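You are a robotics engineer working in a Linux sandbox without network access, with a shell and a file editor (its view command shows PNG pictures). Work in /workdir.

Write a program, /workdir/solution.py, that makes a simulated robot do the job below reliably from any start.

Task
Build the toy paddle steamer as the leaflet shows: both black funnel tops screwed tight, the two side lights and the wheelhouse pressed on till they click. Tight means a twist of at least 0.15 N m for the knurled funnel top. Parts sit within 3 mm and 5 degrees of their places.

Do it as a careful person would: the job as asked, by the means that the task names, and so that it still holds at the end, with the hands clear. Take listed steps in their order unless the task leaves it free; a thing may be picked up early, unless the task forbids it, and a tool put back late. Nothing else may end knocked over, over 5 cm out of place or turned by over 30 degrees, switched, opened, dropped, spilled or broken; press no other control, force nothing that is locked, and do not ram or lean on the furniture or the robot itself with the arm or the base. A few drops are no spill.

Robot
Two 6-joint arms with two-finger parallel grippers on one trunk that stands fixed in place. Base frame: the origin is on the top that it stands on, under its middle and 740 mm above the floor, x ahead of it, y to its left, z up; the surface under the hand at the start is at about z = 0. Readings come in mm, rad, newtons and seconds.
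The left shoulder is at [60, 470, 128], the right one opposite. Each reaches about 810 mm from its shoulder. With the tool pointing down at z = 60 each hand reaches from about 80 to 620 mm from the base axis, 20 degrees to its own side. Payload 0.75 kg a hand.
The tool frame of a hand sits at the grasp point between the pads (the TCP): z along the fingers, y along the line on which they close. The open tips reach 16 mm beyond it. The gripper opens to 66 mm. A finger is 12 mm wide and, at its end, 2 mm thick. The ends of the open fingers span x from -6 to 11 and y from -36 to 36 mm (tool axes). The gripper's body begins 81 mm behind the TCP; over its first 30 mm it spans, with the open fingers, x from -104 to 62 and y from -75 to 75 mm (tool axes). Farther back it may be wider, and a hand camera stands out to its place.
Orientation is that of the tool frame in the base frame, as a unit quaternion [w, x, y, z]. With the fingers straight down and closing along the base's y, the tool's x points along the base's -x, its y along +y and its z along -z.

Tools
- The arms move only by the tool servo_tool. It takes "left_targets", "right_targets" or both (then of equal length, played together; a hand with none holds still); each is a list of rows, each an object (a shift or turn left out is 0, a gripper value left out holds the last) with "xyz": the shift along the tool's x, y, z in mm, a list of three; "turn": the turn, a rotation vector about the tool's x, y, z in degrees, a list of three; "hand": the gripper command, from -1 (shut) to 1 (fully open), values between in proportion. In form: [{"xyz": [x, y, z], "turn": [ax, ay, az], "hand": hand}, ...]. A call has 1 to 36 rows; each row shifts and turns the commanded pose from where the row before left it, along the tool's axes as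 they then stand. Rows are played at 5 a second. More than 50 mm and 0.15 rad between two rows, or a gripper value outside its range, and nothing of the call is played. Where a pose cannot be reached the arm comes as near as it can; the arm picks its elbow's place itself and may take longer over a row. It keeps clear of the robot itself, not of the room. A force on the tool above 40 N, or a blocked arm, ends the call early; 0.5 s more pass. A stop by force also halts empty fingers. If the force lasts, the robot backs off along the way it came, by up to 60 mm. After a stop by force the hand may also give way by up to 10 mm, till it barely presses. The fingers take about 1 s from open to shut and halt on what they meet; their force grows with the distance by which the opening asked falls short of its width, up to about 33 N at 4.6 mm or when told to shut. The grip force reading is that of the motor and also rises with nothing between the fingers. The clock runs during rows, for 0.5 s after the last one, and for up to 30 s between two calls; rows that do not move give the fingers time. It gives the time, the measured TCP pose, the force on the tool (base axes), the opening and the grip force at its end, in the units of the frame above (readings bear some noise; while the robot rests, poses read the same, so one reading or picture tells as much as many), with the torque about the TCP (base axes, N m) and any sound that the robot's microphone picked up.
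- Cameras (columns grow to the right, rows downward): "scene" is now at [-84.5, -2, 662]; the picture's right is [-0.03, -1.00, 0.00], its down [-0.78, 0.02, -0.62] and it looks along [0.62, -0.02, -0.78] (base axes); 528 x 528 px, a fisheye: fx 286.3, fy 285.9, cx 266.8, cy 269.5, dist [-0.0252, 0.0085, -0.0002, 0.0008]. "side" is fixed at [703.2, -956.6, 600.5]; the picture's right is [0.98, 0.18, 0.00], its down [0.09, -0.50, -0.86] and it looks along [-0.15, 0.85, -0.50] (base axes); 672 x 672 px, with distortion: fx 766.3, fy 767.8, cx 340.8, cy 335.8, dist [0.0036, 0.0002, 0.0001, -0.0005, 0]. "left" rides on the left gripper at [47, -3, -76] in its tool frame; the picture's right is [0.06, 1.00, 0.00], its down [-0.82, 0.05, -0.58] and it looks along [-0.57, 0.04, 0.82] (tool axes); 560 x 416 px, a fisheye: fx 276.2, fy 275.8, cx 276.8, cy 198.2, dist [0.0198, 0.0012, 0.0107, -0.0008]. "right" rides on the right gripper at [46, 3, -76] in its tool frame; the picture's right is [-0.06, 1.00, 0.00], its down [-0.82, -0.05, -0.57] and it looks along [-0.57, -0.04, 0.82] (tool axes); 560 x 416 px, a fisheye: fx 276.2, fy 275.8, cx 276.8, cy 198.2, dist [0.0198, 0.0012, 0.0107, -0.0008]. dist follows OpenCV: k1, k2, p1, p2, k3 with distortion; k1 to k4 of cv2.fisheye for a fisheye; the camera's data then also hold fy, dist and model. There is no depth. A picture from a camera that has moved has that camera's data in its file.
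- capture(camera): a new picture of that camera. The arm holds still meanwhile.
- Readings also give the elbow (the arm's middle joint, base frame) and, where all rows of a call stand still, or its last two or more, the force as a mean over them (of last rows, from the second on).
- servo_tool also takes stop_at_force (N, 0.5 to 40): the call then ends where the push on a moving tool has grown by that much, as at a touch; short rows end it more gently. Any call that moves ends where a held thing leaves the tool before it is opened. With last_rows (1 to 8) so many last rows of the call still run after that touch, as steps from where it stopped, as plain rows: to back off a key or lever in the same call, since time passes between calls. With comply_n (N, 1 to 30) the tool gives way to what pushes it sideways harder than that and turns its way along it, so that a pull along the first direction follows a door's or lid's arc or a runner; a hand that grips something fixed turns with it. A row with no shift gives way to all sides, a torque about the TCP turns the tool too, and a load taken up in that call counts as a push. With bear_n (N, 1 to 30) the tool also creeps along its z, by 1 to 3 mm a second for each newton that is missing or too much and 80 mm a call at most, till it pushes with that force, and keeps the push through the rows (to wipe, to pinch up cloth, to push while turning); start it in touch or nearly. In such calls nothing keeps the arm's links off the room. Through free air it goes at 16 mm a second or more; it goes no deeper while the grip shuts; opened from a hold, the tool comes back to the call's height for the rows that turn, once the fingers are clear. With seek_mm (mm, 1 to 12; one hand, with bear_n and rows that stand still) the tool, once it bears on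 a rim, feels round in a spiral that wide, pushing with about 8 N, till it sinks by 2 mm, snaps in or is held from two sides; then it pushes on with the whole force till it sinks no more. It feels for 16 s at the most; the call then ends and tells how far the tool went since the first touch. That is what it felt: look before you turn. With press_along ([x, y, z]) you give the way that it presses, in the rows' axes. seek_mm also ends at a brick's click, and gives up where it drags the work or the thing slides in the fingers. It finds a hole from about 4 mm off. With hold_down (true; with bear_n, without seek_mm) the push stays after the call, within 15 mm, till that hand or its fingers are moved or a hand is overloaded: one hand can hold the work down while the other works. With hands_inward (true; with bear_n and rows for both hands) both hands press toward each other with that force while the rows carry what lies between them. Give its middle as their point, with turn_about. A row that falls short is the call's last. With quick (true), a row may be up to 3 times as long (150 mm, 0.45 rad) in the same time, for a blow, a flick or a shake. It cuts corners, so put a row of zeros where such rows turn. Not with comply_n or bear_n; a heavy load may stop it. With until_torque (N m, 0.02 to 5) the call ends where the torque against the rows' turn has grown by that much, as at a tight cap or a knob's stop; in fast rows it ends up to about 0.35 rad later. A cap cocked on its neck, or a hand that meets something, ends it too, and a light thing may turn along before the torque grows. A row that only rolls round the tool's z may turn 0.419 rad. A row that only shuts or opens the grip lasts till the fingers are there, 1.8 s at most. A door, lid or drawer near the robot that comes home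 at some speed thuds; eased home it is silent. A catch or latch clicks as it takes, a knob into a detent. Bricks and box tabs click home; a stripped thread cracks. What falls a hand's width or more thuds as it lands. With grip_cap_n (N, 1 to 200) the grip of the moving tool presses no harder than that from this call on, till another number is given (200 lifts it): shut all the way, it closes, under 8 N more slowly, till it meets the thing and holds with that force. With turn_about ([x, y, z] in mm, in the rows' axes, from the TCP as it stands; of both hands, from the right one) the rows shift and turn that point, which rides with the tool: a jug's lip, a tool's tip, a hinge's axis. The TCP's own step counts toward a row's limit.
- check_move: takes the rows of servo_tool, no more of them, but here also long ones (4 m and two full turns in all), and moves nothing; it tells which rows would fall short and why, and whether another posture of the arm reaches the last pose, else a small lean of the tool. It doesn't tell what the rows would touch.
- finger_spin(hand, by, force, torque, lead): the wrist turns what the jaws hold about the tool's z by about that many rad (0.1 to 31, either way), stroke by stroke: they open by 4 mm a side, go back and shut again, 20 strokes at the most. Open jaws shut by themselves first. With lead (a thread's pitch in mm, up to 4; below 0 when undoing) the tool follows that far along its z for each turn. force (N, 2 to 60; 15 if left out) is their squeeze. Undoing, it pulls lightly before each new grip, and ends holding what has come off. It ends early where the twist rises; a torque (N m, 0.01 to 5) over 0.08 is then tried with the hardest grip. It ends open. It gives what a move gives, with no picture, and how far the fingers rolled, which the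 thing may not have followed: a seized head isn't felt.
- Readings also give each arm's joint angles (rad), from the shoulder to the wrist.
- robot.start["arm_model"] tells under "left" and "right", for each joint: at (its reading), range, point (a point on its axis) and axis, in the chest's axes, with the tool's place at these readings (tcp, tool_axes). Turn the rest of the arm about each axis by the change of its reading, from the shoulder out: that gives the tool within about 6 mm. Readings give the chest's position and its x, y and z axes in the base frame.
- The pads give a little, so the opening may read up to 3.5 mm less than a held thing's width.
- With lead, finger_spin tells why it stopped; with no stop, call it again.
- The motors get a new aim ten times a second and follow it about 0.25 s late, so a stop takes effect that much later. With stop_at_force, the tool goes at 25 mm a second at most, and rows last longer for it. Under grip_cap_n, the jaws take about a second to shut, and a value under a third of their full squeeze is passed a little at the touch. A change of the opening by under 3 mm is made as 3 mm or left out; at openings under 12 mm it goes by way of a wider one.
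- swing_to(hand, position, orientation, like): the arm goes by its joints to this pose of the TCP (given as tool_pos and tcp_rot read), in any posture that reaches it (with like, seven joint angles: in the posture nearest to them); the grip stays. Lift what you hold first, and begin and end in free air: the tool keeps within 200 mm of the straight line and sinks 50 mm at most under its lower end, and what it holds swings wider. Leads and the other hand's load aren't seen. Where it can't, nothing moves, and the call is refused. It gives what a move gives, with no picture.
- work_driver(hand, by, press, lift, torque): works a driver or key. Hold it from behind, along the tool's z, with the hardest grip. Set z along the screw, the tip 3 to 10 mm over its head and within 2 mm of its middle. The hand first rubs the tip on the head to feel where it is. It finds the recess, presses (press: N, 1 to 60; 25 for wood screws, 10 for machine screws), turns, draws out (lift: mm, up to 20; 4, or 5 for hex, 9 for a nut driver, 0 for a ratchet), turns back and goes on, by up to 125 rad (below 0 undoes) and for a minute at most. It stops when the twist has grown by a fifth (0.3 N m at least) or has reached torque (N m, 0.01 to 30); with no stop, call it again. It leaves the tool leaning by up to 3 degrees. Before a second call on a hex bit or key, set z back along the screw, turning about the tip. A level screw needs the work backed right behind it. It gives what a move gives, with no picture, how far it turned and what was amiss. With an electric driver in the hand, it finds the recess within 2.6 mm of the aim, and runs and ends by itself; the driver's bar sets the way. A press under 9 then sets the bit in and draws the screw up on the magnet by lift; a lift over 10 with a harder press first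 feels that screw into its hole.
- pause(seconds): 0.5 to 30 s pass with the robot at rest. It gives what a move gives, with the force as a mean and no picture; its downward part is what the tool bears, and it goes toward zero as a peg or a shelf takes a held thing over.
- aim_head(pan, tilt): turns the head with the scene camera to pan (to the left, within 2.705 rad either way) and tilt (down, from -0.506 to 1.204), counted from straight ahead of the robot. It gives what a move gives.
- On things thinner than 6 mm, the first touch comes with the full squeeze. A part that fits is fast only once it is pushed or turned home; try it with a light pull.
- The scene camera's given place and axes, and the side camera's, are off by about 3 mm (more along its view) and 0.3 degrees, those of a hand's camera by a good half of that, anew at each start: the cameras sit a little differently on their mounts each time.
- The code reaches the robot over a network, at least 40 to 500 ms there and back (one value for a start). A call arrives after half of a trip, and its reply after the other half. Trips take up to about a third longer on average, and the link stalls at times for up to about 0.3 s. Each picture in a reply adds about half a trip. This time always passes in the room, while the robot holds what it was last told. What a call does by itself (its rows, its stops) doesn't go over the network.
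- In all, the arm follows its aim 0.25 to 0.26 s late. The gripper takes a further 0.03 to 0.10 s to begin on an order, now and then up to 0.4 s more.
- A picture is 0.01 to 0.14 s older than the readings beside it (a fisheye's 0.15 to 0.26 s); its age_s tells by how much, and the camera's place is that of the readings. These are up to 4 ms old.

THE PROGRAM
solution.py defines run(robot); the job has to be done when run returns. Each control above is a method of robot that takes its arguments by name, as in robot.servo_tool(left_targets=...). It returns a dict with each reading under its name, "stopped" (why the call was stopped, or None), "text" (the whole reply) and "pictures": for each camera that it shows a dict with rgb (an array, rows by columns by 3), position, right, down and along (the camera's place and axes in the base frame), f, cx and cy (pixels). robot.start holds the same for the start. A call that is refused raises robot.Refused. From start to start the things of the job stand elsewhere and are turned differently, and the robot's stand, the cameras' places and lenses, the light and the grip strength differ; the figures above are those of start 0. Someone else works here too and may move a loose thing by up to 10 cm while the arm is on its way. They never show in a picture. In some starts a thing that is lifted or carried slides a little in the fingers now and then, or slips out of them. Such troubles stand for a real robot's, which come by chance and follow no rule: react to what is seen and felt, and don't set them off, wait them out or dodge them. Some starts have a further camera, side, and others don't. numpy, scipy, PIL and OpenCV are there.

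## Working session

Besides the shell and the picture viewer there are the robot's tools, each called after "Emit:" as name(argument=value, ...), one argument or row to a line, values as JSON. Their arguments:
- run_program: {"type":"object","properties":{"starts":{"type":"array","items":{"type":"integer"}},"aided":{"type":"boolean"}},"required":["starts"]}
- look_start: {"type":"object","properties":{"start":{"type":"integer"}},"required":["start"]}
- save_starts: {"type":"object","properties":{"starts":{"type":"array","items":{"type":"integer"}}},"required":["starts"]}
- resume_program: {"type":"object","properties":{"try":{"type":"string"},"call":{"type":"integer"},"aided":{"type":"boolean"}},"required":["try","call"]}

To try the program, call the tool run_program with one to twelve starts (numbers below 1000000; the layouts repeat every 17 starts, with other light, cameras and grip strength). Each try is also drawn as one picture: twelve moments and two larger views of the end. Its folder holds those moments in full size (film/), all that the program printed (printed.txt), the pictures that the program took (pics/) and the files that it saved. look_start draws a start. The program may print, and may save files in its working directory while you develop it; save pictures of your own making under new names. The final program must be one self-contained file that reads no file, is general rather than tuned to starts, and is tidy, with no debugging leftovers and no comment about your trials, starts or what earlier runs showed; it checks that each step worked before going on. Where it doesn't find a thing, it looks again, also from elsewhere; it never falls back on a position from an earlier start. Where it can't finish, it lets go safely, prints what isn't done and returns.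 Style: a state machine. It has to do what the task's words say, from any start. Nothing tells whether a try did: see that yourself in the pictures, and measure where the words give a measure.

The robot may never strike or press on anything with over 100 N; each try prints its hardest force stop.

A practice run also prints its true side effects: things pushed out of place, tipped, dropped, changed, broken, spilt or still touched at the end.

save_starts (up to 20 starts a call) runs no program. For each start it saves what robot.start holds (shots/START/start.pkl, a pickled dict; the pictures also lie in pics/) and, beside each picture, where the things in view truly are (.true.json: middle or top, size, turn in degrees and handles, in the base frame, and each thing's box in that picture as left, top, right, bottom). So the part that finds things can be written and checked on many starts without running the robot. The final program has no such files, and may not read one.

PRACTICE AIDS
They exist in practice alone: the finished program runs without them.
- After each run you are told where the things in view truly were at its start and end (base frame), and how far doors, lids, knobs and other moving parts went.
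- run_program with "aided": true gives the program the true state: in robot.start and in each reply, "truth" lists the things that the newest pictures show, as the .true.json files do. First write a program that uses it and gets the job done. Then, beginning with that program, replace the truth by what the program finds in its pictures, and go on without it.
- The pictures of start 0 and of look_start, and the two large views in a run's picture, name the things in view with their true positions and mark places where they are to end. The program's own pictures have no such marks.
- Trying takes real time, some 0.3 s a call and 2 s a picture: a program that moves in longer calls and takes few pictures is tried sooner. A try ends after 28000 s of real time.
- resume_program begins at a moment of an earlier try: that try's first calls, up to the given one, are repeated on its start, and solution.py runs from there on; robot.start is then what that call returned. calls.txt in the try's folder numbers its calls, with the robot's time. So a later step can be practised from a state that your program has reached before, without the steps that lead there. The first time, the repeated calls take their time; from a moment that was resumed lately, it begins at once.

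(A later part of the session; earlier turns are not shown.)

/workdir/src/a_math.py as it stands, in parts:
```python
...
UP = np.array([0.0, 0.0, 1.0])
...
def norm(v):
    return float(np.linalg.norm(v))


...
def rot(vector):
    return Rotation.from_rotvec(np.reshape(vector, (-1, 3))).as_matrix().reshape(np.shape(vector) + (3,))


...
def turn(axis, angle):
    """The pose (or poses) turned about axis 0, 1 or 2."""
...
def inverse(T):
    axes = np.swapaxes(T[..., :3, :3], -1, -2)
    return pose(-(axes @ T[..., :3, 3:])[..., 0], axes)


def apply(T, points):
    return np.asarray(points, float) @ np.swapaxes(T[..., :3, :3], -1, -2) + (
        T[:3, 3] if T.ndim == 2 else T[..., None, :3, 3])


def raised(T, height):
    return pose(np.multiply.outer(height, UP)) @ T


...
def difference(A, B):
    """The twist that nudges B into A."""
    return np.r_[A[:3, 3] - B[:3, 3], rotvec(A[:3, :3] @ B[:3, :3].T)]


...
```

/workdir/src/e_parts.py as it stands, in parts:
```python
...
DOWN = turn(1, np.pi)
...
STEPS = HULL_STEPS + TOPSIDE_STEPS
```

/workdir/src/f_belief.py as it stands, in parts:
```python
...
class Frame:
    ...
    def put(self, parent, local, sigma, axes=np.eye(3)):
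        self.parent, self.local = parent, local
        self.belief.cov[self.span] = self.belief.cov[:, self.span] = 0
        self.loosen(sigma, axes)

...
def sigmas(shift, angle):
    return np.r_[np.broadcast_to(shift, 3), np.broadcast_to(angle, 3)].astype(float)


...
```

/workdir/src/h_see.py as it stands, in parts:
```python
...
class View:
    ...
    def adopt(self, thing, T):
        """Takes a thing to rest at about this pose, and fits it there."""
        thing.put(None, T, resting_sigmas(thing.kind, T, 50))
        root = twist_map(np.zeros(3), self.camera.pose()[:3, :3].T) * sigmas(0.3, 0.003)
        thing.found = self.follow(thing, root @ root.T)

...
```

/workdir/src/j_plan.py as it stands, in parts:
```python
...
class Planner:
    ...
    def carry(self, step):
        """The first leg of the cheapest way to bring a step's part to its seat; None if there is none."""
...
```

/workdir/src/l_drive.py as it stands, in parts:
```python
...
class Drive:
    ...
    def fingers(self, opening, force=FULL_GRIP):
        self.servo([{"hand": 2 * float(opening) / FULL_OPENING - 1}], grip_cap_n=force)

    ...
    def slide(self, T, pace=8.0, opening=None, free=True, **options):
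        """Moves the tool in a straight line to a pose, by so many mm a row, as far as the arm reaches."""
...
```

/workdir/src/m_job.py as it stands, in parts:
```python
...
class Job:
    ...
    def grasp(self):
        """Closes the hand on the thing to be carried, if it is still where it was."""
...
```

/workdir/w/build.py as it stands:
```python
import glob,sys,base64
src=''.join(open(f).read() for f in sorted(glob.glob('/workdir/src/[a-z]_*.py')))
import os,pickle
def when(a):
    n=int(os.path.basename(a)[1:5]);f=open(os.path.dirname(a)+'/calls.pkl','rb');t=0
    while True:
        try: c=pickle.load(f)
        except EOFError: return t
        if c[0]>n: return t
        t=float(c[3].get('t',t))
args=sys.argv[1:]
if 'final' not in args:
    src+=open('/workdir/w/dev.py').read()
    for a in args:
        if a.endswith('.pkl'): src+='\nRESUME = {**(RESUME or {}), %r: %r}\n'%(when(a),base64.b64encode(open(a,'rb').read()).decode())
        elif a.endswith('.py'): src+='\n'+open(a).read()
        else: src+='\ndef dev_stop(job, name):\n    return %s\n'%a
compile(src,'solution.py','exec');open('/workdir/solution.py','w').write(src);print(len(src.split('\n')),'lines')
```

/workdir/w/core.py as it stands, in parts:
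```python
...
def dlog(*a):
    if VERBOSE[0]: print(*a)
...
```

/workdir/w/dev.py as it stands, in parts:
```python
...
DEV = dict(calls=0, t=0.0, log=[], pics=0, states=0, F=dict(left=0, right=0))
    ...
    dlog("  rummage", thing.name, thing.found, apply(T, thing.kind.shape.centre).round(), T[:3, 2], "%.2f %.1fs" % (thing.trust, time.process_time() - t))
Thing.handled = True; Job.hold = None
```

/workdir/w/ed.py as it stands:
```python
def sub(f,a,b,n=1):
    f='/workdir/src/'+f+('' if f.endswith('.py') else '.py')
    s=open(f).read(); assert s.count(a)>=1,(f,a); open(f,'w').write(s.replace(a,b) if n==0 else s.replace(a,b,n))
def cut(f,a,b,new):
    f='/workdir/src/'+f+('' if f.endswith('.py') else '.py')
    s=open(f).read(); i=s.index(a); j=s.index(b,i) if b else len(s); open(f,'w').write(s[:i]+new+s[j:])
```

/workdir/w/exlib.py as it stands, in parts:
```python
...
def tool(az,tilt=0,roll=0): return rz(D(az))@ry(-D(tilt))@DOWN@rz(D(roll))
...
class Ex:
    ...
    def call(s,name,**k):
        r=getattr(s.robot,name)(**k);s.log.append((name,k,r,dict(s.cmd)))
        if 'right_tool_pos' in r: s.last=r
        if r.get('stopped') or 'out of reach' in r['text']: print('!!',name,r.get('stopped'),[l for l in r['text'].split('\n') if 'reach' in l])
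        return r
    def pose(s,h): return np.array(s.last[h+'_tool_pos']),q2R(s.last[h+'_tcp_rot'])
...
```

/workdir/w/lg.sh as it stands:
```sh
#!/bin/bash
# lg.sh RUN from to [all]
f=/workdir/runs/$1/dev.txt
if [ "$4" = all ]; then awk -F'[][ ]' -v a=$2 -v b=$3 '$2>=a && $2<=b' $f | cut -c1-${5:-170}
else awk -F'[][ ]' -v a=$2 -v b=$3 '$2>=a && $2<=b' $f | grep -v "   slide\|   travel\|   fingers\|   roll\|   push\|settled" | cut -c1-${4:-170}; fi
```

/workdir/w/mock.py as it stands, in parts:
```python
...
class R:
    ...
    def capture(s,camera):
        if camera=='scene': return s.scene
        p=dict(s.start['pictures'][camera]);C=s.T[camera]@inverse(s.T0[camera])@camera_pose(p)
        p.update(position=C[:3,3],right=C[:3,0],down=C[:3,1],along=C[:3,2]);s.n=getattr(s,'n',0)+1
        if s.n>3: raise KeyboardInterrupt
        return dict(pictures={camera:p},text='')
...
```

View /workdir/w/t.png

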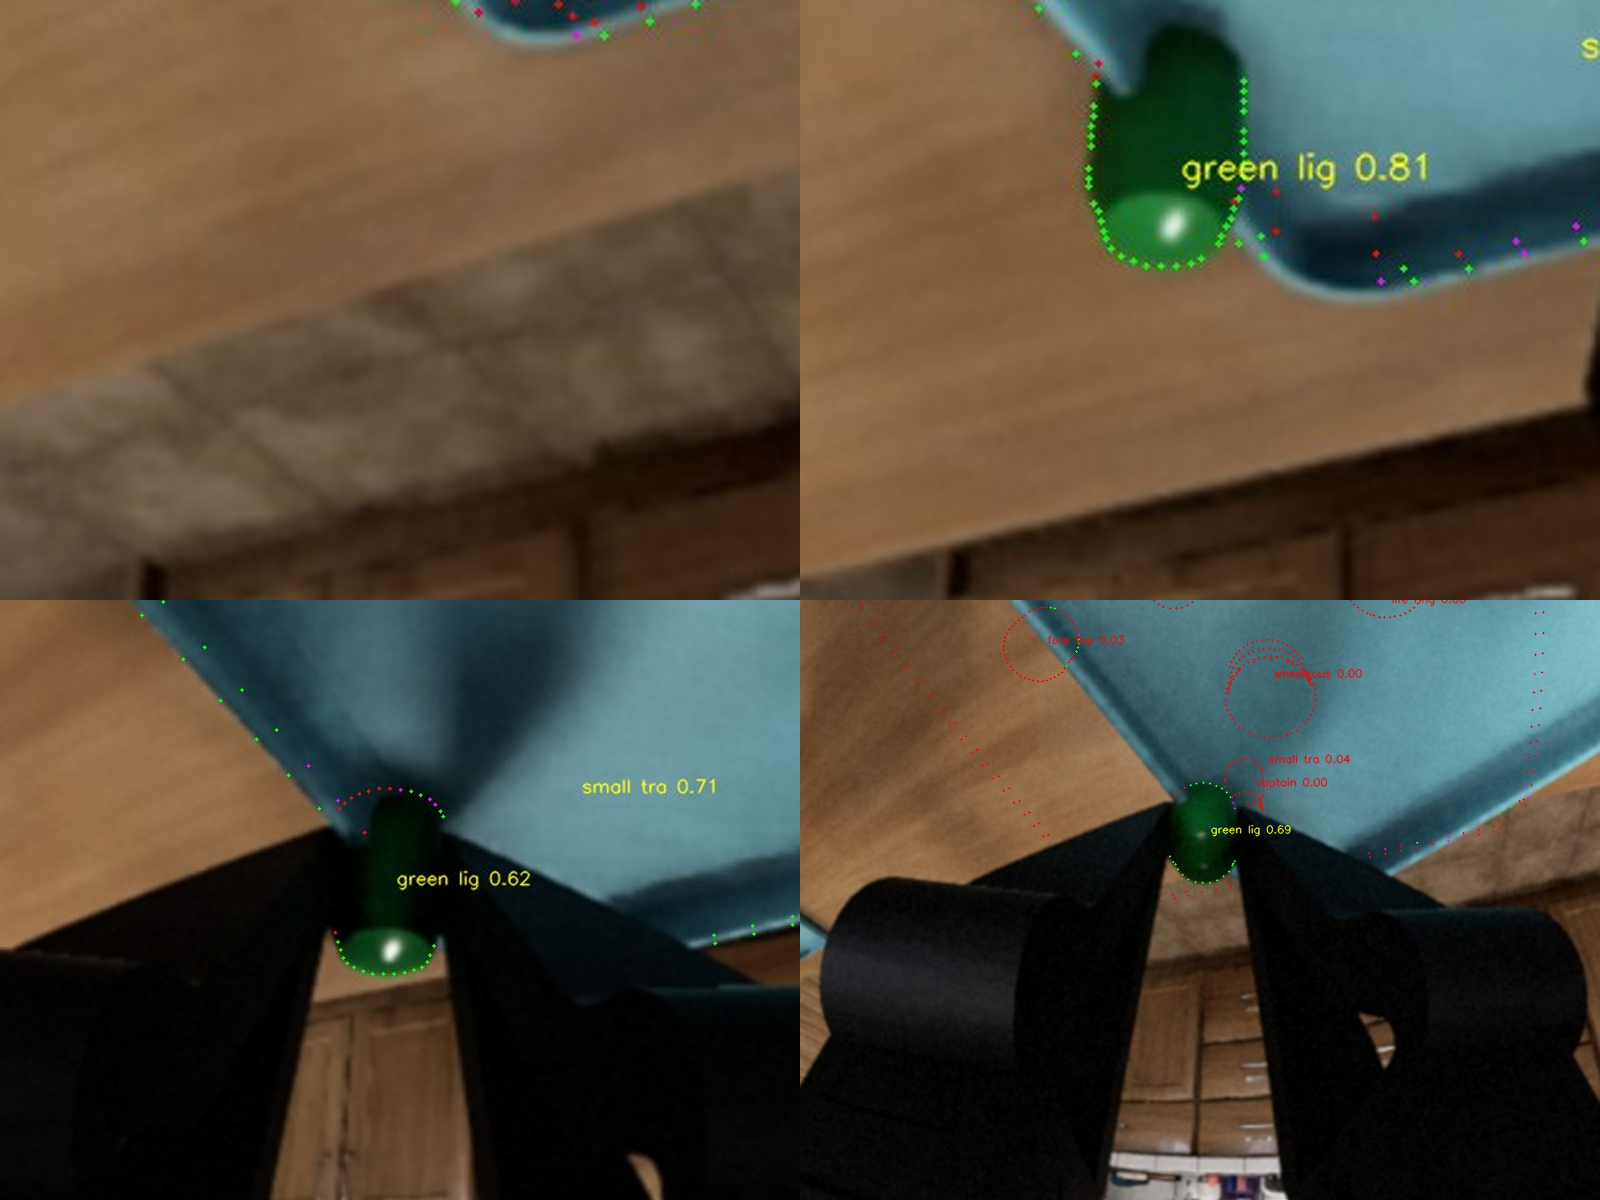

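```bash
cd /workdir/w; cat ../src/g_arm.py | sed -n 1,173p
```

```text
# ---------------------------------------------------------------------------
# The arms: kinematics, bulk, and what is known of their errors
# ---------------------------------------------------------------------------

UPPER_ARM, FOREARM, HAND = np.array([59.5, 0, 300]), 300.0, 199.8
LOWEST = np.array([-2.2, -1.7, 0.45, -2.9, 0.3, -2.9])
HIGHEST = np.array([2.2, 1.17, 2.9, 2.9, 2.08, 2.9])
STIFFNESS = np.array([43, 265, 227, 10.4, 90, 10.4]) * 1000
WANDER = sigmas(0.5, 0.0018)
FULL_OPENING = 66.0
TIP = np.array([PAD_MIDDLE, 0, 16])


def chain(q):
    """The frames of the six joints and of the tool, from the shoulder."""
    frames, T = [], np.eye(4)
    links = [(0, 0, 0), (0, 0, 0), UPPER_ARM, (0, 0, FOREARM), (0, 0, 0), (0, 0, 0)]
    for joint, (axis, link) in enumerate(zip((2, 1, 1, 2, 1, 2), links)):
        T = T @ pose(link) @ turn(axis, q[..., joint])
        frames.append(T)
    return frames + [T @ pose((0, 0, HAND))]


def wrist_reach(q):
    """How far the wrist is in front of the arm's upright axis."""
    return (UPPER_ARM[0] * np.cos(q[..., 1]) + UPPER_ARM[2] * np.sin(q[..., 1])
            + FOREARM * np.sin(q[..., 1] + q[..., 2]))


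def joint_twists(frames):
    """Each joint's motion as a twist about the origin, one column for each."""
    axes = np.array([T[:3, axis] for T, axis in zip(frames, (2, 1, 1, 2, 1, 2))])
    return np.hstack([np.cross([T[:3, 3] for T in frames[:6]], axes), axes]).T


def solve(T):
    """Joint angles for tool poses given from the shoulder; the elbow is straight where they are too far."""
    wrist = T[..., :3, 3] - HAND * T[..., :3, 2]
    upper, crook = norm(UPPER_ARM), np.arctan2(UPPER_ARM[0], UPPER_ARM[2])
    bend = np.arccos(np.clip(((wrist ** 2).sum(-1) - upper ** 2 - FOREARM ** 2) / (2 * upper * FOREARM), -1, 1))
    swivel = heading(wrist)
    shoulder = (np.arctan2(np.hypot(wrist[..., 0], wrist[..., 1]), wrist[..., 2]) - crook
                - np.arctan2(FOREARM * np.sin(bend), upper + FOREARM * np.cos(bend)))
    M = turn(1, -shoulder - bend - crook) @ turn(2, -swivel) @ T
    return np.stack([swivel, shoulder, bend + crook, np.arctan2(M[..., 1, 2], M[..., 0, 2]),
                     np.arccos(np.clip(M[..., 2, 2], -1, 1)), np.arctan2(M[..., 2, 1], -M[..., 2, 0])], -1)


# A finger's sections: (z, least x, most x, inner y, outer y), with y counted from the opening.
FINGER = np.array([(16, -1.6, 8.6, 0, 0.1), (-14, -12.7, 14.2, 3.1, 14.5), (-40, -22.3, 19.1, 5.7, 27),
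                   (-46, -27.5, 27, 6.6, 28.5), (-81, -22, 25, 8, 28.5)])
HAND_BOXES = [((-25, 22), (-75, 75), (-108, -81)), ((-38, 18), (-30, 30), (-170, -87)),
              ((-22, 22), (-32, 32), (-222, -170)), ((-114, -61), (-23, 23), (-139, -93)),
              ((-65, -35), (-12, 12), (-135, -112)), ((42, 62), (-10, 10), (-94, -74)),
              ((20, 50), (-10, 10), (-110, -88))]


def finger_blocks(side, opening, tip_paint, margin):
    corners = [[(x, side * (y + opening / 2), row[0]) for x in row[1:3] for y in row[3:]] for row in FINGER]
    return [Block(corners[0] + corners[1], tip_paint, margin=margin, spacing=1),
            Block(corners[1] + corners[2], UNSEEN, margin=margin, spacing=20),
            Block(corners[2] + corners[3] + corners[4], UNSEEN, margin=2 * margin, spacing=20)]


def hand_balls():
    """Balls (x, y, z, radius, side) that cover the hand; a side of +1 or -1 moves with that finger."""
    balls = []
    for z in (15.4, 11, 5, -2, -10, -19, -29, -40, -52, -68):
        low, high, inner, outer = (np.interp(-z, -FINGER[:, 0], FINGER[:, k]) for k in range(1, 5))
        radius = max(1, (outer - inner) / 2)
        for x in np.linspace(low + radius, high - radius, 2 if z > 6 else 3):
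            balls += [(x, side * (inner + radius), z - max(0, z + radius - 16), radius, side) for side in (-1, 1)]
    for spans in HAND_BOXES:
        half = min(14, *((high - low) / 2 for low, high in spans))
        steps = [np.linspace(low + half, high - half, int((high - low) / (1.7 * half) + 0.3)) for low, high in spans]
        balls += [(*centre, 1.2 * half, 0) for centre in zip(*grid(*steps))]
    return np.array(balls)


BALLS = hand_balls()
PALM = Shape(*(box(*spans, UNSEEN, spacing=30) for spans in HAND_BOXES))
FINGERS = {side: Shape(*finger_blocks(side, 0, UNSEEN, 0.6)) for side in (-1, 1)}
OPEN_FINGERS = Shape(*finger_blocks(-1, FULL_OPENING, BLACK, 0), *finger_blocks(1, FULL_OPENING, BLACK, 0))
LINK = Shape(rod(36, -30, 320, UNSEEN, spacing=30))
FOOT = Shape(rod(115, -128, -100, UNSEEN, spacing=30), rod(70, -100, 40, UNSEEN, spacing=30))
UPPER_BALLS = np.array([(0, 0, z, 24) for z in range(80, 241, 32)] + [(5, 0, 290, 50), (55, 0, 300, 55)], float)
FORE_BALLS = np.array([(0, 0, z, 36) for z in (60, 100, 140, 180, 220, 260, 300)], float)
LINK_RADII = np.r_[UPPER_BALLS[:, 3], FORE_BALLS[:, 3]] + 8


def hand_centres(opening):
    """The balls' centres in the tool's frame, for one opening or for many."""
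    return BALLS[:, :3] + np.multiply.outer(opening, np.outer(BALLS[:, 4], [0, 0.5, 0]))


class Joints(Frame):
    """The tool's pose from the shoulder: joint angles as read, plus unknown offsets."""

    def __init__(self, belief, base):
        super().__init__(belief, base, sigma=np.array([0.025, 0.025, 0.03, 0.05, 0.05, 0.05]))
        self.read, self.offset = np.zeros(6), np.zeros(6)

    def own_slope(self, above):
        return joint_twists([above @ T for T in chain(self.read + self.offset)])

    def nudge(self, change):
        self.offset = self.offset + change
        self.local = chain(self.read + self.offset)[6]


class Arm:
    """Where an arm, its tool and its camera truly are; angles are counted as the motors read them."""

    def __init__(self, belief, name, start):
        self.name, self.side = name, 1 if name == "left" else -1
        self.shoulder = pose((60, 470 * self.side, 128))
        self.base = Frame(belief, None, self.shoulder, sigmas(5, 0.01))
        self.joints = Joints(belief, self.base)
        self.tool = Frame(belief, self.joints, sigma=WANDER)
        mount = inverse(self.read_pose(start)) @ camera_pose(start["pictures"][name])
        self.camera = Frame(belief, self.tool, mount, sigmas(2, 0.005))
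        self.mount = mount
        self.held, self.calibrated = None, False
        self.note(start)

    def read_pose(self, reply):
        w, x, y, z = reply[self.name + "_tcp_rot"]
        return pose(reply[self.name + "_tool_pos"], Rotation.from_quat([x, y, z, w]).as_matrix())

    def note(self, reply):
        self.width, self.readings = reply[self.name + "_width"], reply[self.name + "_joint angles"]
        self.force = reply[self.name + "_ft_force"]
        self.note_pose(self.read_pose(reply))

    def note_pose(self, read_pose):
        """Takes a new reading; what the arm's model misses is forgotten as the posture changes."""
        q = solve(inverse(self.shoulder) @ read_pose)
        kept = np.exp(-(norm(q - self.joints.read) / 0.5) ** 1.3)
        self.joints.read = q
        self.joints.nudge(0)
        tool, cov = self.tool, self.tool.belief.cov
        tool.local = nudged(np.eye(4), kept * difference(tool.local, np.eye(4)))
        cov[tool.span] *= kept
        cov[:, tool.span] *= kept
        tool.loosen(WANDER * np.sqrt(1 - kept ** 2))

    @property
    def q(self):
        return self.joints.read

    def angles(self, T):
        """The readings at which the tool truly has these poses."""
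        return solve(inverse(self.base.local) @ T @ inverse(self.tool.local)) - self.joints.offset

    def frames(self, q):
        """The true frames of the upper arm, the forearm and the tool at these readings."""
        frames = chain(q + self.joints.offset)
        return [self.base.local @ T for T in (frames[1], frames[2], frames[6] @ self.tool.local)]

    def link_centres(self, q):
        upper, fore, _ = self.frames(q)
        return np.concatenate([apply(upper, UPPER_BALLS[:, :3]), apply(fore, FORE_BALLS[:, :3])], -2)

    def leeway(self, q):
        """How far these postures are from the nearest end of a joint, or from a straight elbow."""
        return np.minimum(np.minimum(q - LOWEST, HIGHEST - q).min(-1), q[..., 2] + self.joints.offset[2] - 0.4)

    def placed(self):
        upper, fore, tool = self.frames(self.q)
        return [(FOOT, self.shoulder), (LINK, upper), (LINK, fore), (PALM, tool)] + [
            (shape, tool @ pose((0, side * self.width / 2, 0))) for side, shape in FINGERS.items()]
```

```bash
cd /workdir/w; cat > x7.py <<'EOF'
def xchoose(self):
    self.todo = [s for s in STEPS if s.part == "green light"]; self.tries = 1
    return self.inspect
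xchoose.__name__ = "choose"
Job.choose = xchoose
EOF
python build.py "name == 'take' or DEV['t'] > 300" x7.py
```

```text
2910 lines
```

Emit:
run_program(
  starts=[5],
  aided=true,
)

```text
start 5: the program ran to its end; ended at 79 s after 41 calls; force stops 0; side effects: none; picture: runs/035_start5/film.png
truly, at the start (base frame, mm): steamer hull middle [600.0, -97.0, 68.0], turned -68.0 degrees; toy boiler middle [534.0, -374.0, 25.0], turned 93.0 degrees; paddle wheel middle [629.0, -370.0, 27.0], turned 93.0 degrees; steamer deck middle [373.0, -488.0, 22.0], turned -82.0 degrees; steamer cabin middle [637.0, -502.0, 21.0], turned 93.0 degrees; cabin roof middle [542.0, -497.0, 21.0], turned 93.0 degrees; steamer funnel middle [409.0, 69.0, 20.0], turned 47.0 degrees; steamer funnel middle [458.0, 156.0, 24.0], turned -30.0 degrees; life ring middle [589.0, 263.0, 9.0], turned 15.0 degrees; flag mast middle [458.0, 257.0, 54.0], turned 90.0 degrees; toy captain middle [666.0, 177.0, 23.0], turned 170.0 degrees; toy sailor middle [562.0, 191.0, 23.0], turned -161.0 degrees; knurled funnel top middle [564.0, 127.0, 12.0], turned -89.0 degrees; knurled funnel top middle [519.0, 195.0, 12.0], turned 90.0 degrees; red side light middle [526.0, 144.0, 12.0], turned -150.0 degrees; green side light middle [643.0, 97.0, 17.0], turned 135.0 degrees
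truly, at the end (base frame, mm): steamer hull middle [600.0, -97.0, 68.0], turned -68.0 degrees; toy boiler middle [534.0, -374.0, 25.0], turned 93.0 degrees; paddle wheel middle [629.0, -370.0, 27.0], turned 93.0 degrees; steamer deck middle [373.0, -488.0, 22.0], turned -82.0 degrees; steamer cabin middle [637.0, -502.0, 21.0], turned 93.0 degrees; cabin roof middle [542.0, -497.0, 21.0], turned 93.0 degrees; steamer funnel middle [409.0, 69.0, 20.0], turned 47.0 degrees; steamer funnel middle [458.0, 156.0, 24.0], turned -30.0 degrees; life ring middle [589.0, 263.0, 9.0], turned 15.0 degrees; flag mast middle [458.0, 257.0, 54.0], turned 90.0 degrees; toy captain middle [666.0, 177.0, 23.0], turned 170.0 degrees; toy sailor middle [562.0, 191.0, 23.0], turned -161.0 degrees; knurled funnel top middle [564.0, 127.0, 12.0], turned -89.0 degrees; knurled funnel top middle [519.0, 195.0, 12.0], turned 90.0 degrees; red side light middle [526.0, 144.0, 12.0], turned -150.0 degrees; green side light middle [643.0, 97.0, 17.0], turned 135.0 degrees
t 79 calls 41 pics 11 real 99 left 1
```

```bash
cd /workdir/w; ls ../runs/035_start5 | grep ^s0; cat > x8.py <<'EOF'
def xpeek(self, tag):
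    self.drive.call("pause", seconds=0.5); r = self.robot.capture(camera=self.arm.name); r2 = self.drive.call("pause", seconds=0.5)
    tr = {t["name"]: t for t in (r["truth"]["things"] if isinstance(r["truth"], dict) else r["truth"])}
    dlog("PEEK", tag, "tool", self.arm.tool.pose()[:3, 3], "F", DEV["F"][self.arm.name], "Tq", np.array(r2[self.arm.name + "_torque"]) * 100, "w", self.arm.width,
         *[(n[:9], tr[n]["centre"], tr[n]["tilt"], tr[n]["yaw"]) for n in ("green side light", "toy captain") if n in tr])
    DEV["pics"] += 1; cv2.imwrite("p%03d.jpg" % DEV["pics"], r["pictures"][self.arm.name]["rgb"][:, :, ::-1])
def about(v, p): return pose(p) @ pose((0, 0, 0), rot(np.array(v, float))) @ pose(-p)
def xgrip(self, lean=0.6):
    arm, part, drive = self.arm, self.part, self.drive
    tray = self.world.things["small tray"]
    W = pose(part.pose()[:3, 3], tray.pose()[:3, :3])
    self.carry.grip = inverse(part.pose()) @ W @ pose((0, 0, 8.5)) @ turn(1, -lean) @ DOWN @ pose((-3, 0, -11))
    self.grasp()
    W = pose(part.pose()[:3, 3], tray.pose()[:3, :3])
    part.put(arm.tool, inverse(arm.tool.pose()) @ part.pose(), sigmas((1, 0.4, 1), 0.025)); arm.held = part
    return W
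def xtake(self):
    arm, part, drive = self.arm, self.part, self.drive
    W = xgrip(self); T0 = arm.tool.pose(); pivot = apply(W, (0, 0, 6))
    xpeek(self, "gripped")
    for name, axis, angles in (("inward", -W[:3, 0], (0.15, 0.3, 0.42, 0)), ("long", -W[:3, 1], (0.15, 0.3, 0)), ("inward", -W[:3, 0], (0.42, 0))):
        for a in angles:
            drive.slide(raised(about(a * axis, pivot) @ T0, 5), 5, free=False)
            xpeek(self, "%s %.2f" % (name, a))
    return None
xtake.__name__ = "take"
Job.take = xtake
EOF
python build.py "DEV['t'] > 300" ../runs/035_start5/s0041_take.pkl x8.py
```

```text
s0000_survey.pkl
s0038_choose.pkl
s0038_inspect.pkl
s0041_take.pkl
2934 lines
```

Emit:
resume_program(
  try="035_start5",
  call=41,
  aided=true,
)

```text
start 5: the program ran to its end; ended at 197 s after 90 calls; force stops 0; side effects: ps green lamp is still touched; picture: runs/036_start5/film.png
truly, at the start (base frame, mm): steamer hull middle [600.0, -97.0, 68.0], turned -68.0 degrees; toy boiler middle [534.0, -374.0, 25.0], turned 93.0 degrees; paddle wheel middle [629.0, -370.0, 27.0], turned 93.0 degrees; steamer deck middle [373.0, -488.0, 22.0], turned -82.0 degrees; steamer cabin middle [637.0, -502.0, 21.0], turned 93.0 degrees; cabin roof middle [542.0, -497.0, 21.0], turned 93.0 degrees; steamer funnel middle [409.0, 69.0, 20.0], turned 47.0 degrees; steamer funnel middle [458.0, 156.0, 24.0], turned -30.0 degrees; life ring middle [589.0, 263.0, 9.0], turned 15.0 degrees; flag mast middle [458.0, 257.0, 54.0], turned 90.0 degrees; toy captain middle [666.0, 177.0, 23.0], turned 170.0 degrees; toy sailor middle [562.0, 191.0, 23.0], turned -161.0 degrees; knurled funnel top middle [564.0, 127.0, 12.0], turned -89.0 degrees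; knurled funnel top middle [519.0, 195.0, 12.0], turned 90.0 degrees; red side light middle [526.0, 144.0, 12.0], turned -150.0 degrees; green side light middle [643.0, 97.0, 17.0], turned 135.0 degrees
truly, at the end (base frame, mm): steamer hull middle [511.0, -56.0, 68.0], turned -147.0 degrees; toy boiler middle [534.0, -374.0, 25.0], turned 93.0 degrees; paddle wheel middle [629.0, -370.0, 27.0], turned 93.0 degrees; steamer deck middle [373.0, -488.0, 22.0], turned -82.0 degrees; steamer cabin middle [637.0, -502.0, 21.0], turned 93.0 degrees; cabin roof middle [542.0, -497.0, 21.0], turned 93.0 degrees; steamer funnel middle [409.0, 69.0, 20.0], turned 47.0 degrees; steamer funnel middle [460.0, 156.0, 24.0], turned -30.0 degrees; life ring middle [590.0, 263.0, 9.0], turned 15.0 degrees; flag mast middle [459.0, 257.0, 54.0], turned 89.0 degrees; toy captain middle [668.0, 177.0, 23.0], turned 170.0 degrees; toy sailor middle [564.0, 191.0, 23.0], turned -161.0 degrees; knurled funnel top middle [566.0, 127.0, 12.0], turned -89.0 degrees; knurled funnel top middle [521.0, 196.0, 12.0], turned 90.0 degrees; red side light middle [511.0, 166.0, 12.0], turned -59.0 degrees; green side light middle [644.0, 97.0, 17.0], turned 135.0 degrees
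setback 56 take green light the hand does not get to the thing
t 197 calls 131 pics 26 real 241 left 1
```

```bash
cd /workdir/w; ./lg.sh 036_start5 41 140 all 230 | grep -v "look v\|travel\|course\|hunt" | head -70
```

```text
[41 0] TAKE green light try 1.0 h -25.2 [597.8 -80.7 -67.4]
[45 83]     slide l by [ 14.7  -1.7 -21.7] off [-14.2   1.4  22.2] ang 157 F [-14.9  11.5  -0.9]
[46 84]     slide l by [ 14.2  -1.4 -22.2] off [-13.4   0.9  21.8] ang 155 F [-15.2  11.2  -0.7]
[47 85]     slide l by [ 13.4  -0.9 -21.8] off [-13.4   0.8  21.9] ang 155 F [-14.8  11.4  -1.1]
[48 86]     slide l by [ 13.4  -0.8 -21.9] off [-13.3   0.8  21.9] ang 155 F [-14.4  11.6  -0.6]
[49 86]     slide l by [ 13.3  -0.8 -21.9] off [-13.3   0.7  21.9] ang 155 F [-13.9  11.2  -0.4]
[50 87]     slide l by [ 13.3  -0.7 -21.9] off [-13.3   0.7  21.9] ang 155 F [-13.6  10.2   0.3]
[51 88]     slide l by [ 13.3  -0.7 -21.9] off [-13.3   0.7  21.9] ang 155 F [-12.7  10.3  -0.6]
[51 88]     settled 1.5 in 6 off [-13.3   0.7  21.9] ang 155
[52 89]     slide l by [ 23.4   1.1 -36.7] off [-21.2  -0.8  29.9] ang 141 F [-13.4  11.3  -1.3]
[53 90]     slide l by [ 21.2   0.8 -29.9] off [-20.6  -0.3  28.4] ang 135 F [-13.    9.8  -0.9]
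[54 90]     slide l by [ 20.6   0.3 -28.4] off [-19.9  -1.   29.3] ang 135 F [ 2.3 -2.5  2.7]
[55 91]     slide l by [ 19.9   1.  -29.3] off [-19.9  -1.   29.2] ang 135 F [ 2.4 -1.7  2.5]
[56 92]     slide l by [ 19.9   1.  -29.2] off [-19.9  -1.   29. ] ang 135 F [ 2.  -1.9  0.9]
[56 92]     settled 0.9 in 4 off [-19.9  -1.   29. ] ang 135
[56 92] SETBACK the hand does not get to the thing
[56 92] RECOVER green light try 1.0 h -24.8 [598.  -81.  -67.4]
[57 93]     push 0 moved [0.1 0.4 4.4] F [ 5.1 -4.5  0.2]
[58 94]     fingers 35.5 -> 36.0
[59 96]     slide l by [-24.9  -1.2  37.5] off [-1.1  0.9 -1.7] ang 7 F [ 17.7 -13.4   0.4]
[59 96] CHOOSE green light try 1.0 h -24.8 [598.  -81.  -67.4]
[59 96]   towing hull right cost 5.9 lean 30 griptilt 30 w 9.1 at [ 608. -108.   60.] stop None (14, [array([598., -81., -67.]), array([ 526.,  -45., -145.])])
[59 96] TOW green light try 2.0 h -24.8 [598.  -81.  -67.4]
[64 109]     slide r by [ 10.1  10.3 -23.5] off [ 0.8  0.6 -1.9] ang 1 F [-13.   -7.   -0.6]
[64 109]     settled 1.5 in 0 off [ 0.8  0.6 -1.9] ang 1
[65 111]     slide r by [  4.7   6.5 -13.7] off [-0.9 -0.7 -1.1] ang 1 F [-14.1  -8.6   0. ]
[68 113]     settled 0.9 in 3 off [-0.7  0.6 -1.5] ang 7
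[69 114]     fingers 0.0 -> 8.4
[70 116]     slide r by [-0. -0. 16.] off [-1.  -0.8 -6.9] ang 18 F [-1.4 -1.8 -7.9]
[71 117]     slide r by [1.  0.6 6.8] off [-0.8 -1.  -6.9] ang 16 F [21.2 11.7 -4.3]
[72 118]     slide r by [0.8 1.  6.9] off [-0.3 -1.6 -3.9] ang 11 F [21.1 11.3 -3.2]
[72 118]     settled 2 in 2 off [-0.3 -1.6 -3.9] ang 11
[74 128]     settled 2 in 0 off [0.2 0.7 2.7] ang 22
[75 129]     slide r by [ -0.2  -0.7 -12.7] off [-2.3  2.8 -1.5] ang 16 F [-2.  -2.9 -0.3]
[76 131]     settled 2 in 2 off [-0.3 -1.2 -3.4] ang 11
[77 132]     slide r by [-0.  -0.  -4.5] off [0.  1.4 2.4] ang 7 F [2.9 2.8 3.3] touch
[78 133]     push 0 moved [ 0.5  0.5 -0. ] F [ 3.6  4.2 -2.6]
[79 134]     fingers 17.9 -> 18.4
[80 136]     slide r by [-20.3   9.9  38.9] off [0.2 1.4 5.1] ang 14 F [-0.6 -0.5 -4.5]
[82 137]   FLIPPED green light
[82 137] CHOOSE green light try 1.0 h -29.7 [ 526.   -44.8 -145.2]
[82 137] INSPECT green light try 2.0 h -29.7 [ 526.   -44.8 -145.2]
[86 149]   plan green light left cost 4.1 lean 30 griptilt 30 w 16.0 at [642. 101.  26.] stop None 0.1s
[86 149] TAKE green light try 2.0 h -29.3 [ 525.9  -44.9 -145.2]
[90 156]     slide l by [ 15.5   0.7 -23.1] off [-0.3 -0.1 -1.7] ang 4 F [-16.1  11.4  -0.2]
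[90 156]     settled 1.5 in 0 off [-0.3 -0.1 -1.7] ang 4
[91 157]     slide l by [ 10.4   0.1 -13.2] off [-0.2  0.6  0. ] ang 2 F [-16.   13.    0.7]
[91 157]     settled 0.9 in 0 off [-0.2  0.6  0. ] ang 2
[92 158]     fingers 0.0 -> 15.2
[95 161] PEEK gripped tool [641.4 100.   22.9] F [-14.2  10.8   1.9] Tq [ -6.  -9. -13.] w 15.2 ('green sid', [643.0, 97.0, 17.0], 0, 135.0) ('toy capta', [666.0, 177.0, 23.0], 0, 170.0)
[96 162]     slide l by [-0.1 -0.3  5. ] off [0.4 0.5 1.7] ang 17 F [ 16.8 -12.2  -0.9] touch
[99 164] PEEK inward 0.15 tool [641.8 102.4  29.8] F [12.5 -9.6 -1.3] Tq [75. 10. -2.] w 15.6 ('green sid', [644.0, 98.0, 23.0], 3, 135.0) ('toy capta', [667.0, 178.0, 27.0], 2, 170.0)
[100 166]     slide l by [-0.5 -0.9 -2.2] off [2.2 0.9 7.9] ang 28 F [ 12.8 -10.2   1.4] touch
[103 168] PEEK inward 0.30 tool [643.5 104.5  35.5] F [12.1 -9.6  1.7] Tq [114.  17.   9.] w 17.6 ('green sid', [646.0, 98.0, 28.0], 4, 136.0) ('toy capta', [668.0, 179.0, 30.0], 3, 171.0)
[104 169]     slide l by [-2.5 -1.1 -8.4] off [ 3.   1.  10.2] ang 35 F [12.4 -7.4  3.1] touch
[107 172] PEEK inward 0.42 tool [644.  106.3  37.2] F [11.9 -8.2  1.3] Tq [118.  11.   0.] w 19.6 ('green sid', [647.0, 98.0, 29.0], 5, 136.0) ('toy capta', [669.0, 179.0, 30.0], 4, 171.0)
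[108 174]     slide l by [ -3.   -0.4 -10.6] off [ 0.9  0.3 -0.1] ang 19 F [-15.1  12.9   1. ] touch
[111 176] PEEK inward 0.00 tool [642.1 100.4  27.8] F [-13.1  11.4   0.2] Tq [-26.  -2.   3.] w 15.2 ('green sid', [645.0, 97.0, 17.0], 1, 135.0) ('toy capta', [667.0, 178.0, 23.0], 0, 170.0)
[112 178]     slide l by [-0.7 -0.2  0.6] off [ 0.   0.6 -0.3] ang 12 F [ 16.1 -12.9  -3.1] touch
[115 180] PEEK long 0.15 tool [639.1 100.5  27. ] F [ 14.1 -12.   -4. ] Tq [-5.  4.  3.] w 15.2 ('green sid', [644.0, 97.0, 17.0], 2, 135.0) ('toy capta', [667.0, 178.0, 23.0], 0, 170.0)
[116 181]     slide l by [ 0.4 -0.6  0.8] off [ 0.   0.3 -0.6] ang 13 F [ 14.2 -12.1  -2.9] touch
[119 184] PEEK long 0.30 tool [637.4  99.7  25.7] F [ 11.  -10.2  -5.2] Tq [ 1. 10. 13.] w 15.2 ('green sid', [645.0, 97.0, 17.0], 2, 135.0) ('toy capta', [668.0, 177.0, 23.0], 0, 170.0)
[120 186]     slide l by [-0.2  0.1 -0.3] off [ 0.4 -0.8 -0.2] ang 7 F [-15.2  11.1   0. ] touch
[123 188] PEEK long 0.00 tool [641.6  99.4  27.7] F [-13.6   9.5   1. ] Tq [  2. -12.  -6.] w 14.8 ('green sid', [644.0, 96.0, 17.0], 1, 135.0) ('toy capta', [667.0, 177.0, 23.0], 0, 170.0)
[124 190]     slide l by [-0.3 -0.2  0.1] off [2.  0.6 7.8] ang 29 F [12.8 -8.6  1.1] touch
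[127 193] PEEK inward 0.42 tool [643.5 105.7  34.9] F [11.9 -7.9  1.7] Tq [108.  19.   6.] w 19.6 ('green sid', [646.0, 98.0, 26.0], 5, 136.0) ('toy capta', [669.0, 178.0, 29.0], 3, 170.0)
[128 195]     slide l by [-2.5  0.2 -8.3] off [0.5 0.  0.5] ang 18 F [-14.6  12.3   0.7] touch
[131 197] PEEK inward 0.00 tool [641.6 100.1  28.4] F [-13.   10.7   0.7] Tq [-27.  -1.   5.] w 14.8 ('green sid', [644.0, 97.0, 17.0], 2, 135.0) ('toy capta', [668.0, 177.0, 23.0], 0, 170.0)
[131 197] END []
```

```bash
cd /workdir/w; python - <<'EOF'
s=open('x8.py').read()
i=s.index('def xtake')
open('x9.py','w').write(s[:i]+'''
def xtake(self):
    arm, part, drive = self.arm, self.part, self.drive
    self.carry.grip = self.carry.grip @ pose((0, 0, 3))
    self.grasp()
    W = part.pose()
    part.put(arm.tool, inverse(arm.tool.pose()) @ part.pose(), sigmas((1, 0.4, 1), 0.025)); arm.held = part
    T0 = arm.tool.pose(); pivot = apply(W, (0, 0, 6))
    xpeek(self, "gripped")
    axis = np.cross(UP, T0[:3, 1]); axis = axis * np.sign(-axis[0])
    for a, z in ((0.15, -4), (0.27, -10)):
        drive.slide(raised(about(a * axis, pivot) @ T0, z), 5, free=False)
        xpeek(self, "diag %.2f" % a)
    for k in range(2):
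        drive.call("pause", seconds=30); xpeek(self, "wait")
    drive.slide(T0, 5, free=False); drive.fingers(26); xpeek(self, "free")
    return None
xtake.__name__ = "take"
Job.take = xtake
''')
EOF
python build.py "DEV['t'] > 300 or job.setbacks" ../runs/035_start5/s0041_take.pkl x9.py
```

```text
2942 lines
```

Emit:
resume_program(
  try="035_start5",
  call=41,
  aided=true,
)

```text
start 5: the program ran to its end; ended at 87 s after 3 calls; force stops 0; side effects: none; picture: runs/037_start5/film.png
truly, at the start (base frame, mm): steamer hull middle [600.0, -97.0, 68.0], turned -68.0 degrees; toy boiler middle [534.0, -374.0, 25.0], turned 93.0 degrees; paddle wheel middle [629.0, -370.0, 27.0], turned 93.0 degrees; steamer deck middle [373.0, -488.0, 22.0], turned -82.0 degrees; steamer cabin middle [637.0, -502.0, 21.0], turned 93.0 degrees; cabin roof middle [542.0, -497.0, 21.0], turned 93.0 degrees; steamer funnel middle [409.0, 69.0, 20.0], turned 47.0 degrees; steamer funnel middle [458.0, 156.0, 24.0], turned -30.0 degrees; life ring middle [589.0, 263.0, 9.0], turned 15.0 degrees; flag mast middle [458.0, 257.0, 54.0], turned 90.0 degrees; toy captain middle [666.0, 177.0, 23.0], turned 170.0 degrees; toy sailor middle [562.0, 191.0, 23.0], turned -161.0 degrees; knurled funnel top middle [564.0, 127.0, 12.0], turned -89.0 degrees; knurled funnel top middle [519.0, 195.0, 12.0], turned 90.0 degrees; red side light middle [526.0, 144.0, 12.0], turned -150.0 degrees; green side light middle [643.0, 97.0, 17.0], turned 135.0 degrees
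truly, at the end (base frame, mm): steamer hull middle [600.0, -97.0, 68.0], turned -68.0 degrees; toy boiler middle [534.0, -374.0, 25.0], turned 93.0 degrees; paddle wheel middle [629.0, -370.0, 27.0], turned 93.0 degrees; steamer deck middle [373.0, -488.0, 22.0], turned -82.0 degrees; steamer cabin middle [637.0, -502.0, 21.0], turned 93.0 degrees; cabin roof middle [542.0, -497.0, 21.0], turned 93.0 degrees; steamer funnel middle [409.0, 69.0, 20.0], turned 47.0 degrees; steamer funnel middle [458.0, 156.0, 24.0], turned -30.0 degrees; life ring middle [589.0, 263.0, 9.0], turned 15.0 degrees; flag mast middle [458.0, 257.0, 54.0], turned 90.0 degrees; toy captain middle [666.0, 177.0, 23.0], turned 170.0 degrees; toy sailor middle [562.0, 191.0, 23.0], turned -161.0 degrees; knurled funnel top middle [564.0, 127.0, 12.0], turned -89.0 degrees; knurled funnel top middle [519.0, 195.0, 12.0], turned 90.0 degrees; red side light middle [526.0, 144.0, 12.0], turned -150.0 degrees; green side light middle [643.0, 97.0, 17.0], turned 135.0 degrees
setback 44 take green light the thing is not where it was
t 86 calls 44 pics 12 real 7 left 1
```

```bash
cd /workdir/w; ./lg.sh 037_start5 41 140 all 230 | grep -v "look v\|travel\|course\|hunt" | tail -16
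```

```text
[41 0] TAKE green light try 1.0 h -25.2 [597.8 -80.7 -67.4]
[44 86]   FLIPPED green light
[44 86] SETBACK the thing is not where it was
[44 86] RECOVER green light try 1.0 h -29.6 [597.3 -80.2 -67.3]
[44 86] CHOOSE green light try 1.0 h -29.6 [597.3 -80.2 -67.3]
[44 86] END []
```

```bash
cd /workdir/w; python - <<'EOF'
s=open('x9.py').read()
s=s.replace('''    self.carry.grip = self.carry.grip @ pose((0, 0, 3))
    self.grasp()
''','''    planned = part.pose() @ self.carry.grip
    for k in range(3):
        self.carry.grip = inverse(pose((0, 0, 0), part.pose()[:3, :3])) @ pose((0, 0, 9), planned[:3, :3]) @ pose((-3, 0, -11))
        try: self.grasp(); break
        except Setback as e: dlog(e)
''')
open('x9.py','w').write(s)
EOF
python build.py "DEV['t'] > 300 or job.setbacks" ../runs/035_start5/s0041_take.pkl x9.py
```

```text
2945 lines
```

Emit:
resume_program(
  try="035_start5",
  call=41,
  aided=true,
)

```text
start 5: the program ran to its end; ended at 174 s after 33 calls; force stops 0; side effects: none; picture: runs/038_start5/film.png
truly, at the start (base frame, mm): steamer hull middle [600.0, -97.0, 68.0], turned -68.0 degrees; toy boiler middle [534.0, -374.0, 25.0], turned 93.0 degrees; paddle wheel middle [629.0, -370.0, 27.0], turned 93.0 degrees; steamer deck middle [373.0, -488.0, 22.0], turned -82.0 degrees; steamer cabin middle [637.0, -502.0, 21.0], turned 93.0 degrees; cabin roof middle [542.0, -497.0, 21.0], turned 93.0 degrees; steamer funnel middle [409.0, 69.0, 20.0], turned 47.0 degrees; steamer funnel middle [458.0, 156.0, 24.0], turned -30.0 degrees; life ring middle [589.0, 263.0, 9.0], turned 15.0 degrees; flag mast middle [458.0, 257.0, 54.0], turned 90.0 degrees; toy captain middle [666.0, 177.0, 23.0], turned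 170.0 degrees; toy sailor middle [562.0, 191.0, 23.0], turned -161.0 degrees; knurled funnel top middle [564.0, 127.0, 12.0], turned -89.0 degrees; knurled funnel top middle [519.0, 195.0, 12.0], turned 90.0 degrees; red side light middle [526.0, 144.0, 12.0], turned -150.0 degrees; green side light middle [643.0, 97.0, 17.0], turned 135.0 degrees
truly, at the end (base frame, mm): steamer hull middle [600.0, -97.0, 68.0], turned -68.0 degrees; toy boiler middle [534.0, -374.0, 25.0], turned 93.0 degrees; paddle wheel middle [629.0, -370.0, 27.0], turned 93.0 degrees; steamer deck middle [373.0, -488.0, 22.0], turned -82.0 degrees; steamer cabin middle [637.0, -502.0, 21.0], turned 93.0 degrees; cabin roof middle [542.0, -497.0, 21.0], turned 93.0 degrees; steamer funnel middle [409.0, 69.0, 20.0], turned 47.0 degrees; steamer funnel middle [460.0, 155.0, 24.0], turned -28.0 degrees; life ring middle [587.0, 265.0, 9.0], turned 17.0 degrees; flag mast middle [457.0, 256.0, 54.0], turned 92.0 degrees; toy captain middle [667.0, 181.0, 23.0], turned 172.0 degrees; toy sailor middle [562.0, 193.0, 23.0], turned -159.0 degrees; knurled funnel top middle [566.0, 129.0, 12.0], turned -87.0 degrees; knurled funnel top middle [520.0, 195.0, 12.0], turned 92.0 degrees; red side light middle [527.0, 146.0, 12.0], turned 127.0 degrees; green side light middle [646.0, 100.0, 17.0], turned 137.0 degrees
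t 174 calls 74 pics 19 real 368 left 1
```

```bash
cd /workdir/w; ./lg.sh 038_start5 41 140 all 230 | grep -v "look v\|travel\|course\|hunt" | tail -16
```

```text
[48 90]     slide l by [ 11.5  -7.  -18.9] off [ 0.3  0.7 -1. ] ang 6 F [-16.3  10.9   0.1]
[48 90]     settled 1.5 in 0 off [ 0.3  0.7 -1. ] ang 6
[49 92]     slide l by [  8.5  -2.4 -14.6] off [ 0.4 -0.3 -0.5] ang 3 F [-16.6  11.3   0.1]
[49 92]     settled 0.9 in 0 off [ 0.4 -0.3 -0.5] ang 3
[50 93]     fingers 0.0 -> 14.8
[53 95] PEEK gripped tool [637.5 101.7  19.4] F [ 4.  -3.8  2.1] Tq [15.  8. 14.] w 14.8 ('green sid', [643.0, 97.0, 17.0], 0, 135.0) ('toy capta', [666.0, 178.0, 23.0], 0, 170.0)
[54 96]     slide l by [-0.1 -0.5 -3.9] off [0.1 0.2 5.2] ang 24 F [ 16.5 -11.4   0.4] touch
[57 99] PEEK diag 0.15 tool [637.7 103.2  20.6] F [ 14.  -10.7   0.1] Tq [84.  4.  8.] w 16.0 ('green sid', [644.0, 97.0, 17.0], 1, 135.0) ('toy capta', [667.0, 178.0, 24.0], 0, 170.0)
[58 100]     slide l by [ -0.1  -0.4 -11.2] off [ 1.1 -0.4 11.4] ang 41 F [13.  -9.3  2.6] touch
[61 102] PEEK diag 0.27 tool [638.9 103.8  20.6] F [12.3 -8.9  2.8] Tq [120.   5.   3.] w 17.6 ('green sid', [645.0, 97.0, 17.0], 1, 136.0) ('toy capta', [667.0, 178.0, 23.0], 0, 171.0)
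[65 135] PEEK wait tool [638.9 104.7  22.1] F [ 2.5 -2.8  0.9] Tq [73. -8. -6.] w 18.0 ('green sid', [645.0, 98.0, 18.0], 2, 136.0) ('toy capta', [667.0, 179.0, 24.0], 0, 171.0)
[69 168] PEEK wait tool [639.2 105.7  22.5] F [ 0.2 -1.1  2. ] Tq [64. -5. -2.] w 18.0 ('green sid', [645.0, 99.0, 19.0], 2, 136.0) ('toy capta', [667.0, 180.0, 24.0], 0, 171.0)
[70 170]     slide l by [-1.3 -0.9 -3.8] off [3.8 4.5 1.9] ang 9 F [-14.7  12.    1. ] touch
[71 172]     fingers 26.0 -> 25.6
[74 174] PEEK free tool [637.8 101.5  20.5] F [-6.6  4.4  1. ] Tq [10.  1. -1.] w 25.6 ('green sid', [646.0, 100.0, 17.0], 2, 137.0) ('toy capta', [667.0, 181.0, 23.0], 0, 172.0)
[74 174] END []
```

```bash
cd /workdir/w; python - <<'EOF'
from ed import *
sub('h_see','''        """Takes a thing to rest at about this pose, and fits it there."""
''','''        """Takes a thing to rest at about this pose, spun as before if it is round, and fits it there."""
        T = min(T @ thing.kind.same, key=lambda T: norm(difference(T, thing.pose())[3:]))
''')
EOF
sed -i 's/^Thing.handled = True; Job.hold = None/Job.hold = None/' dev.py
rm -rf ../old/src_039; cp -r ../src ../old/src_039; python build.py "job.setbacks >= 12 or DEV['t'] > 2400"
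```

```text
2905 lines
```

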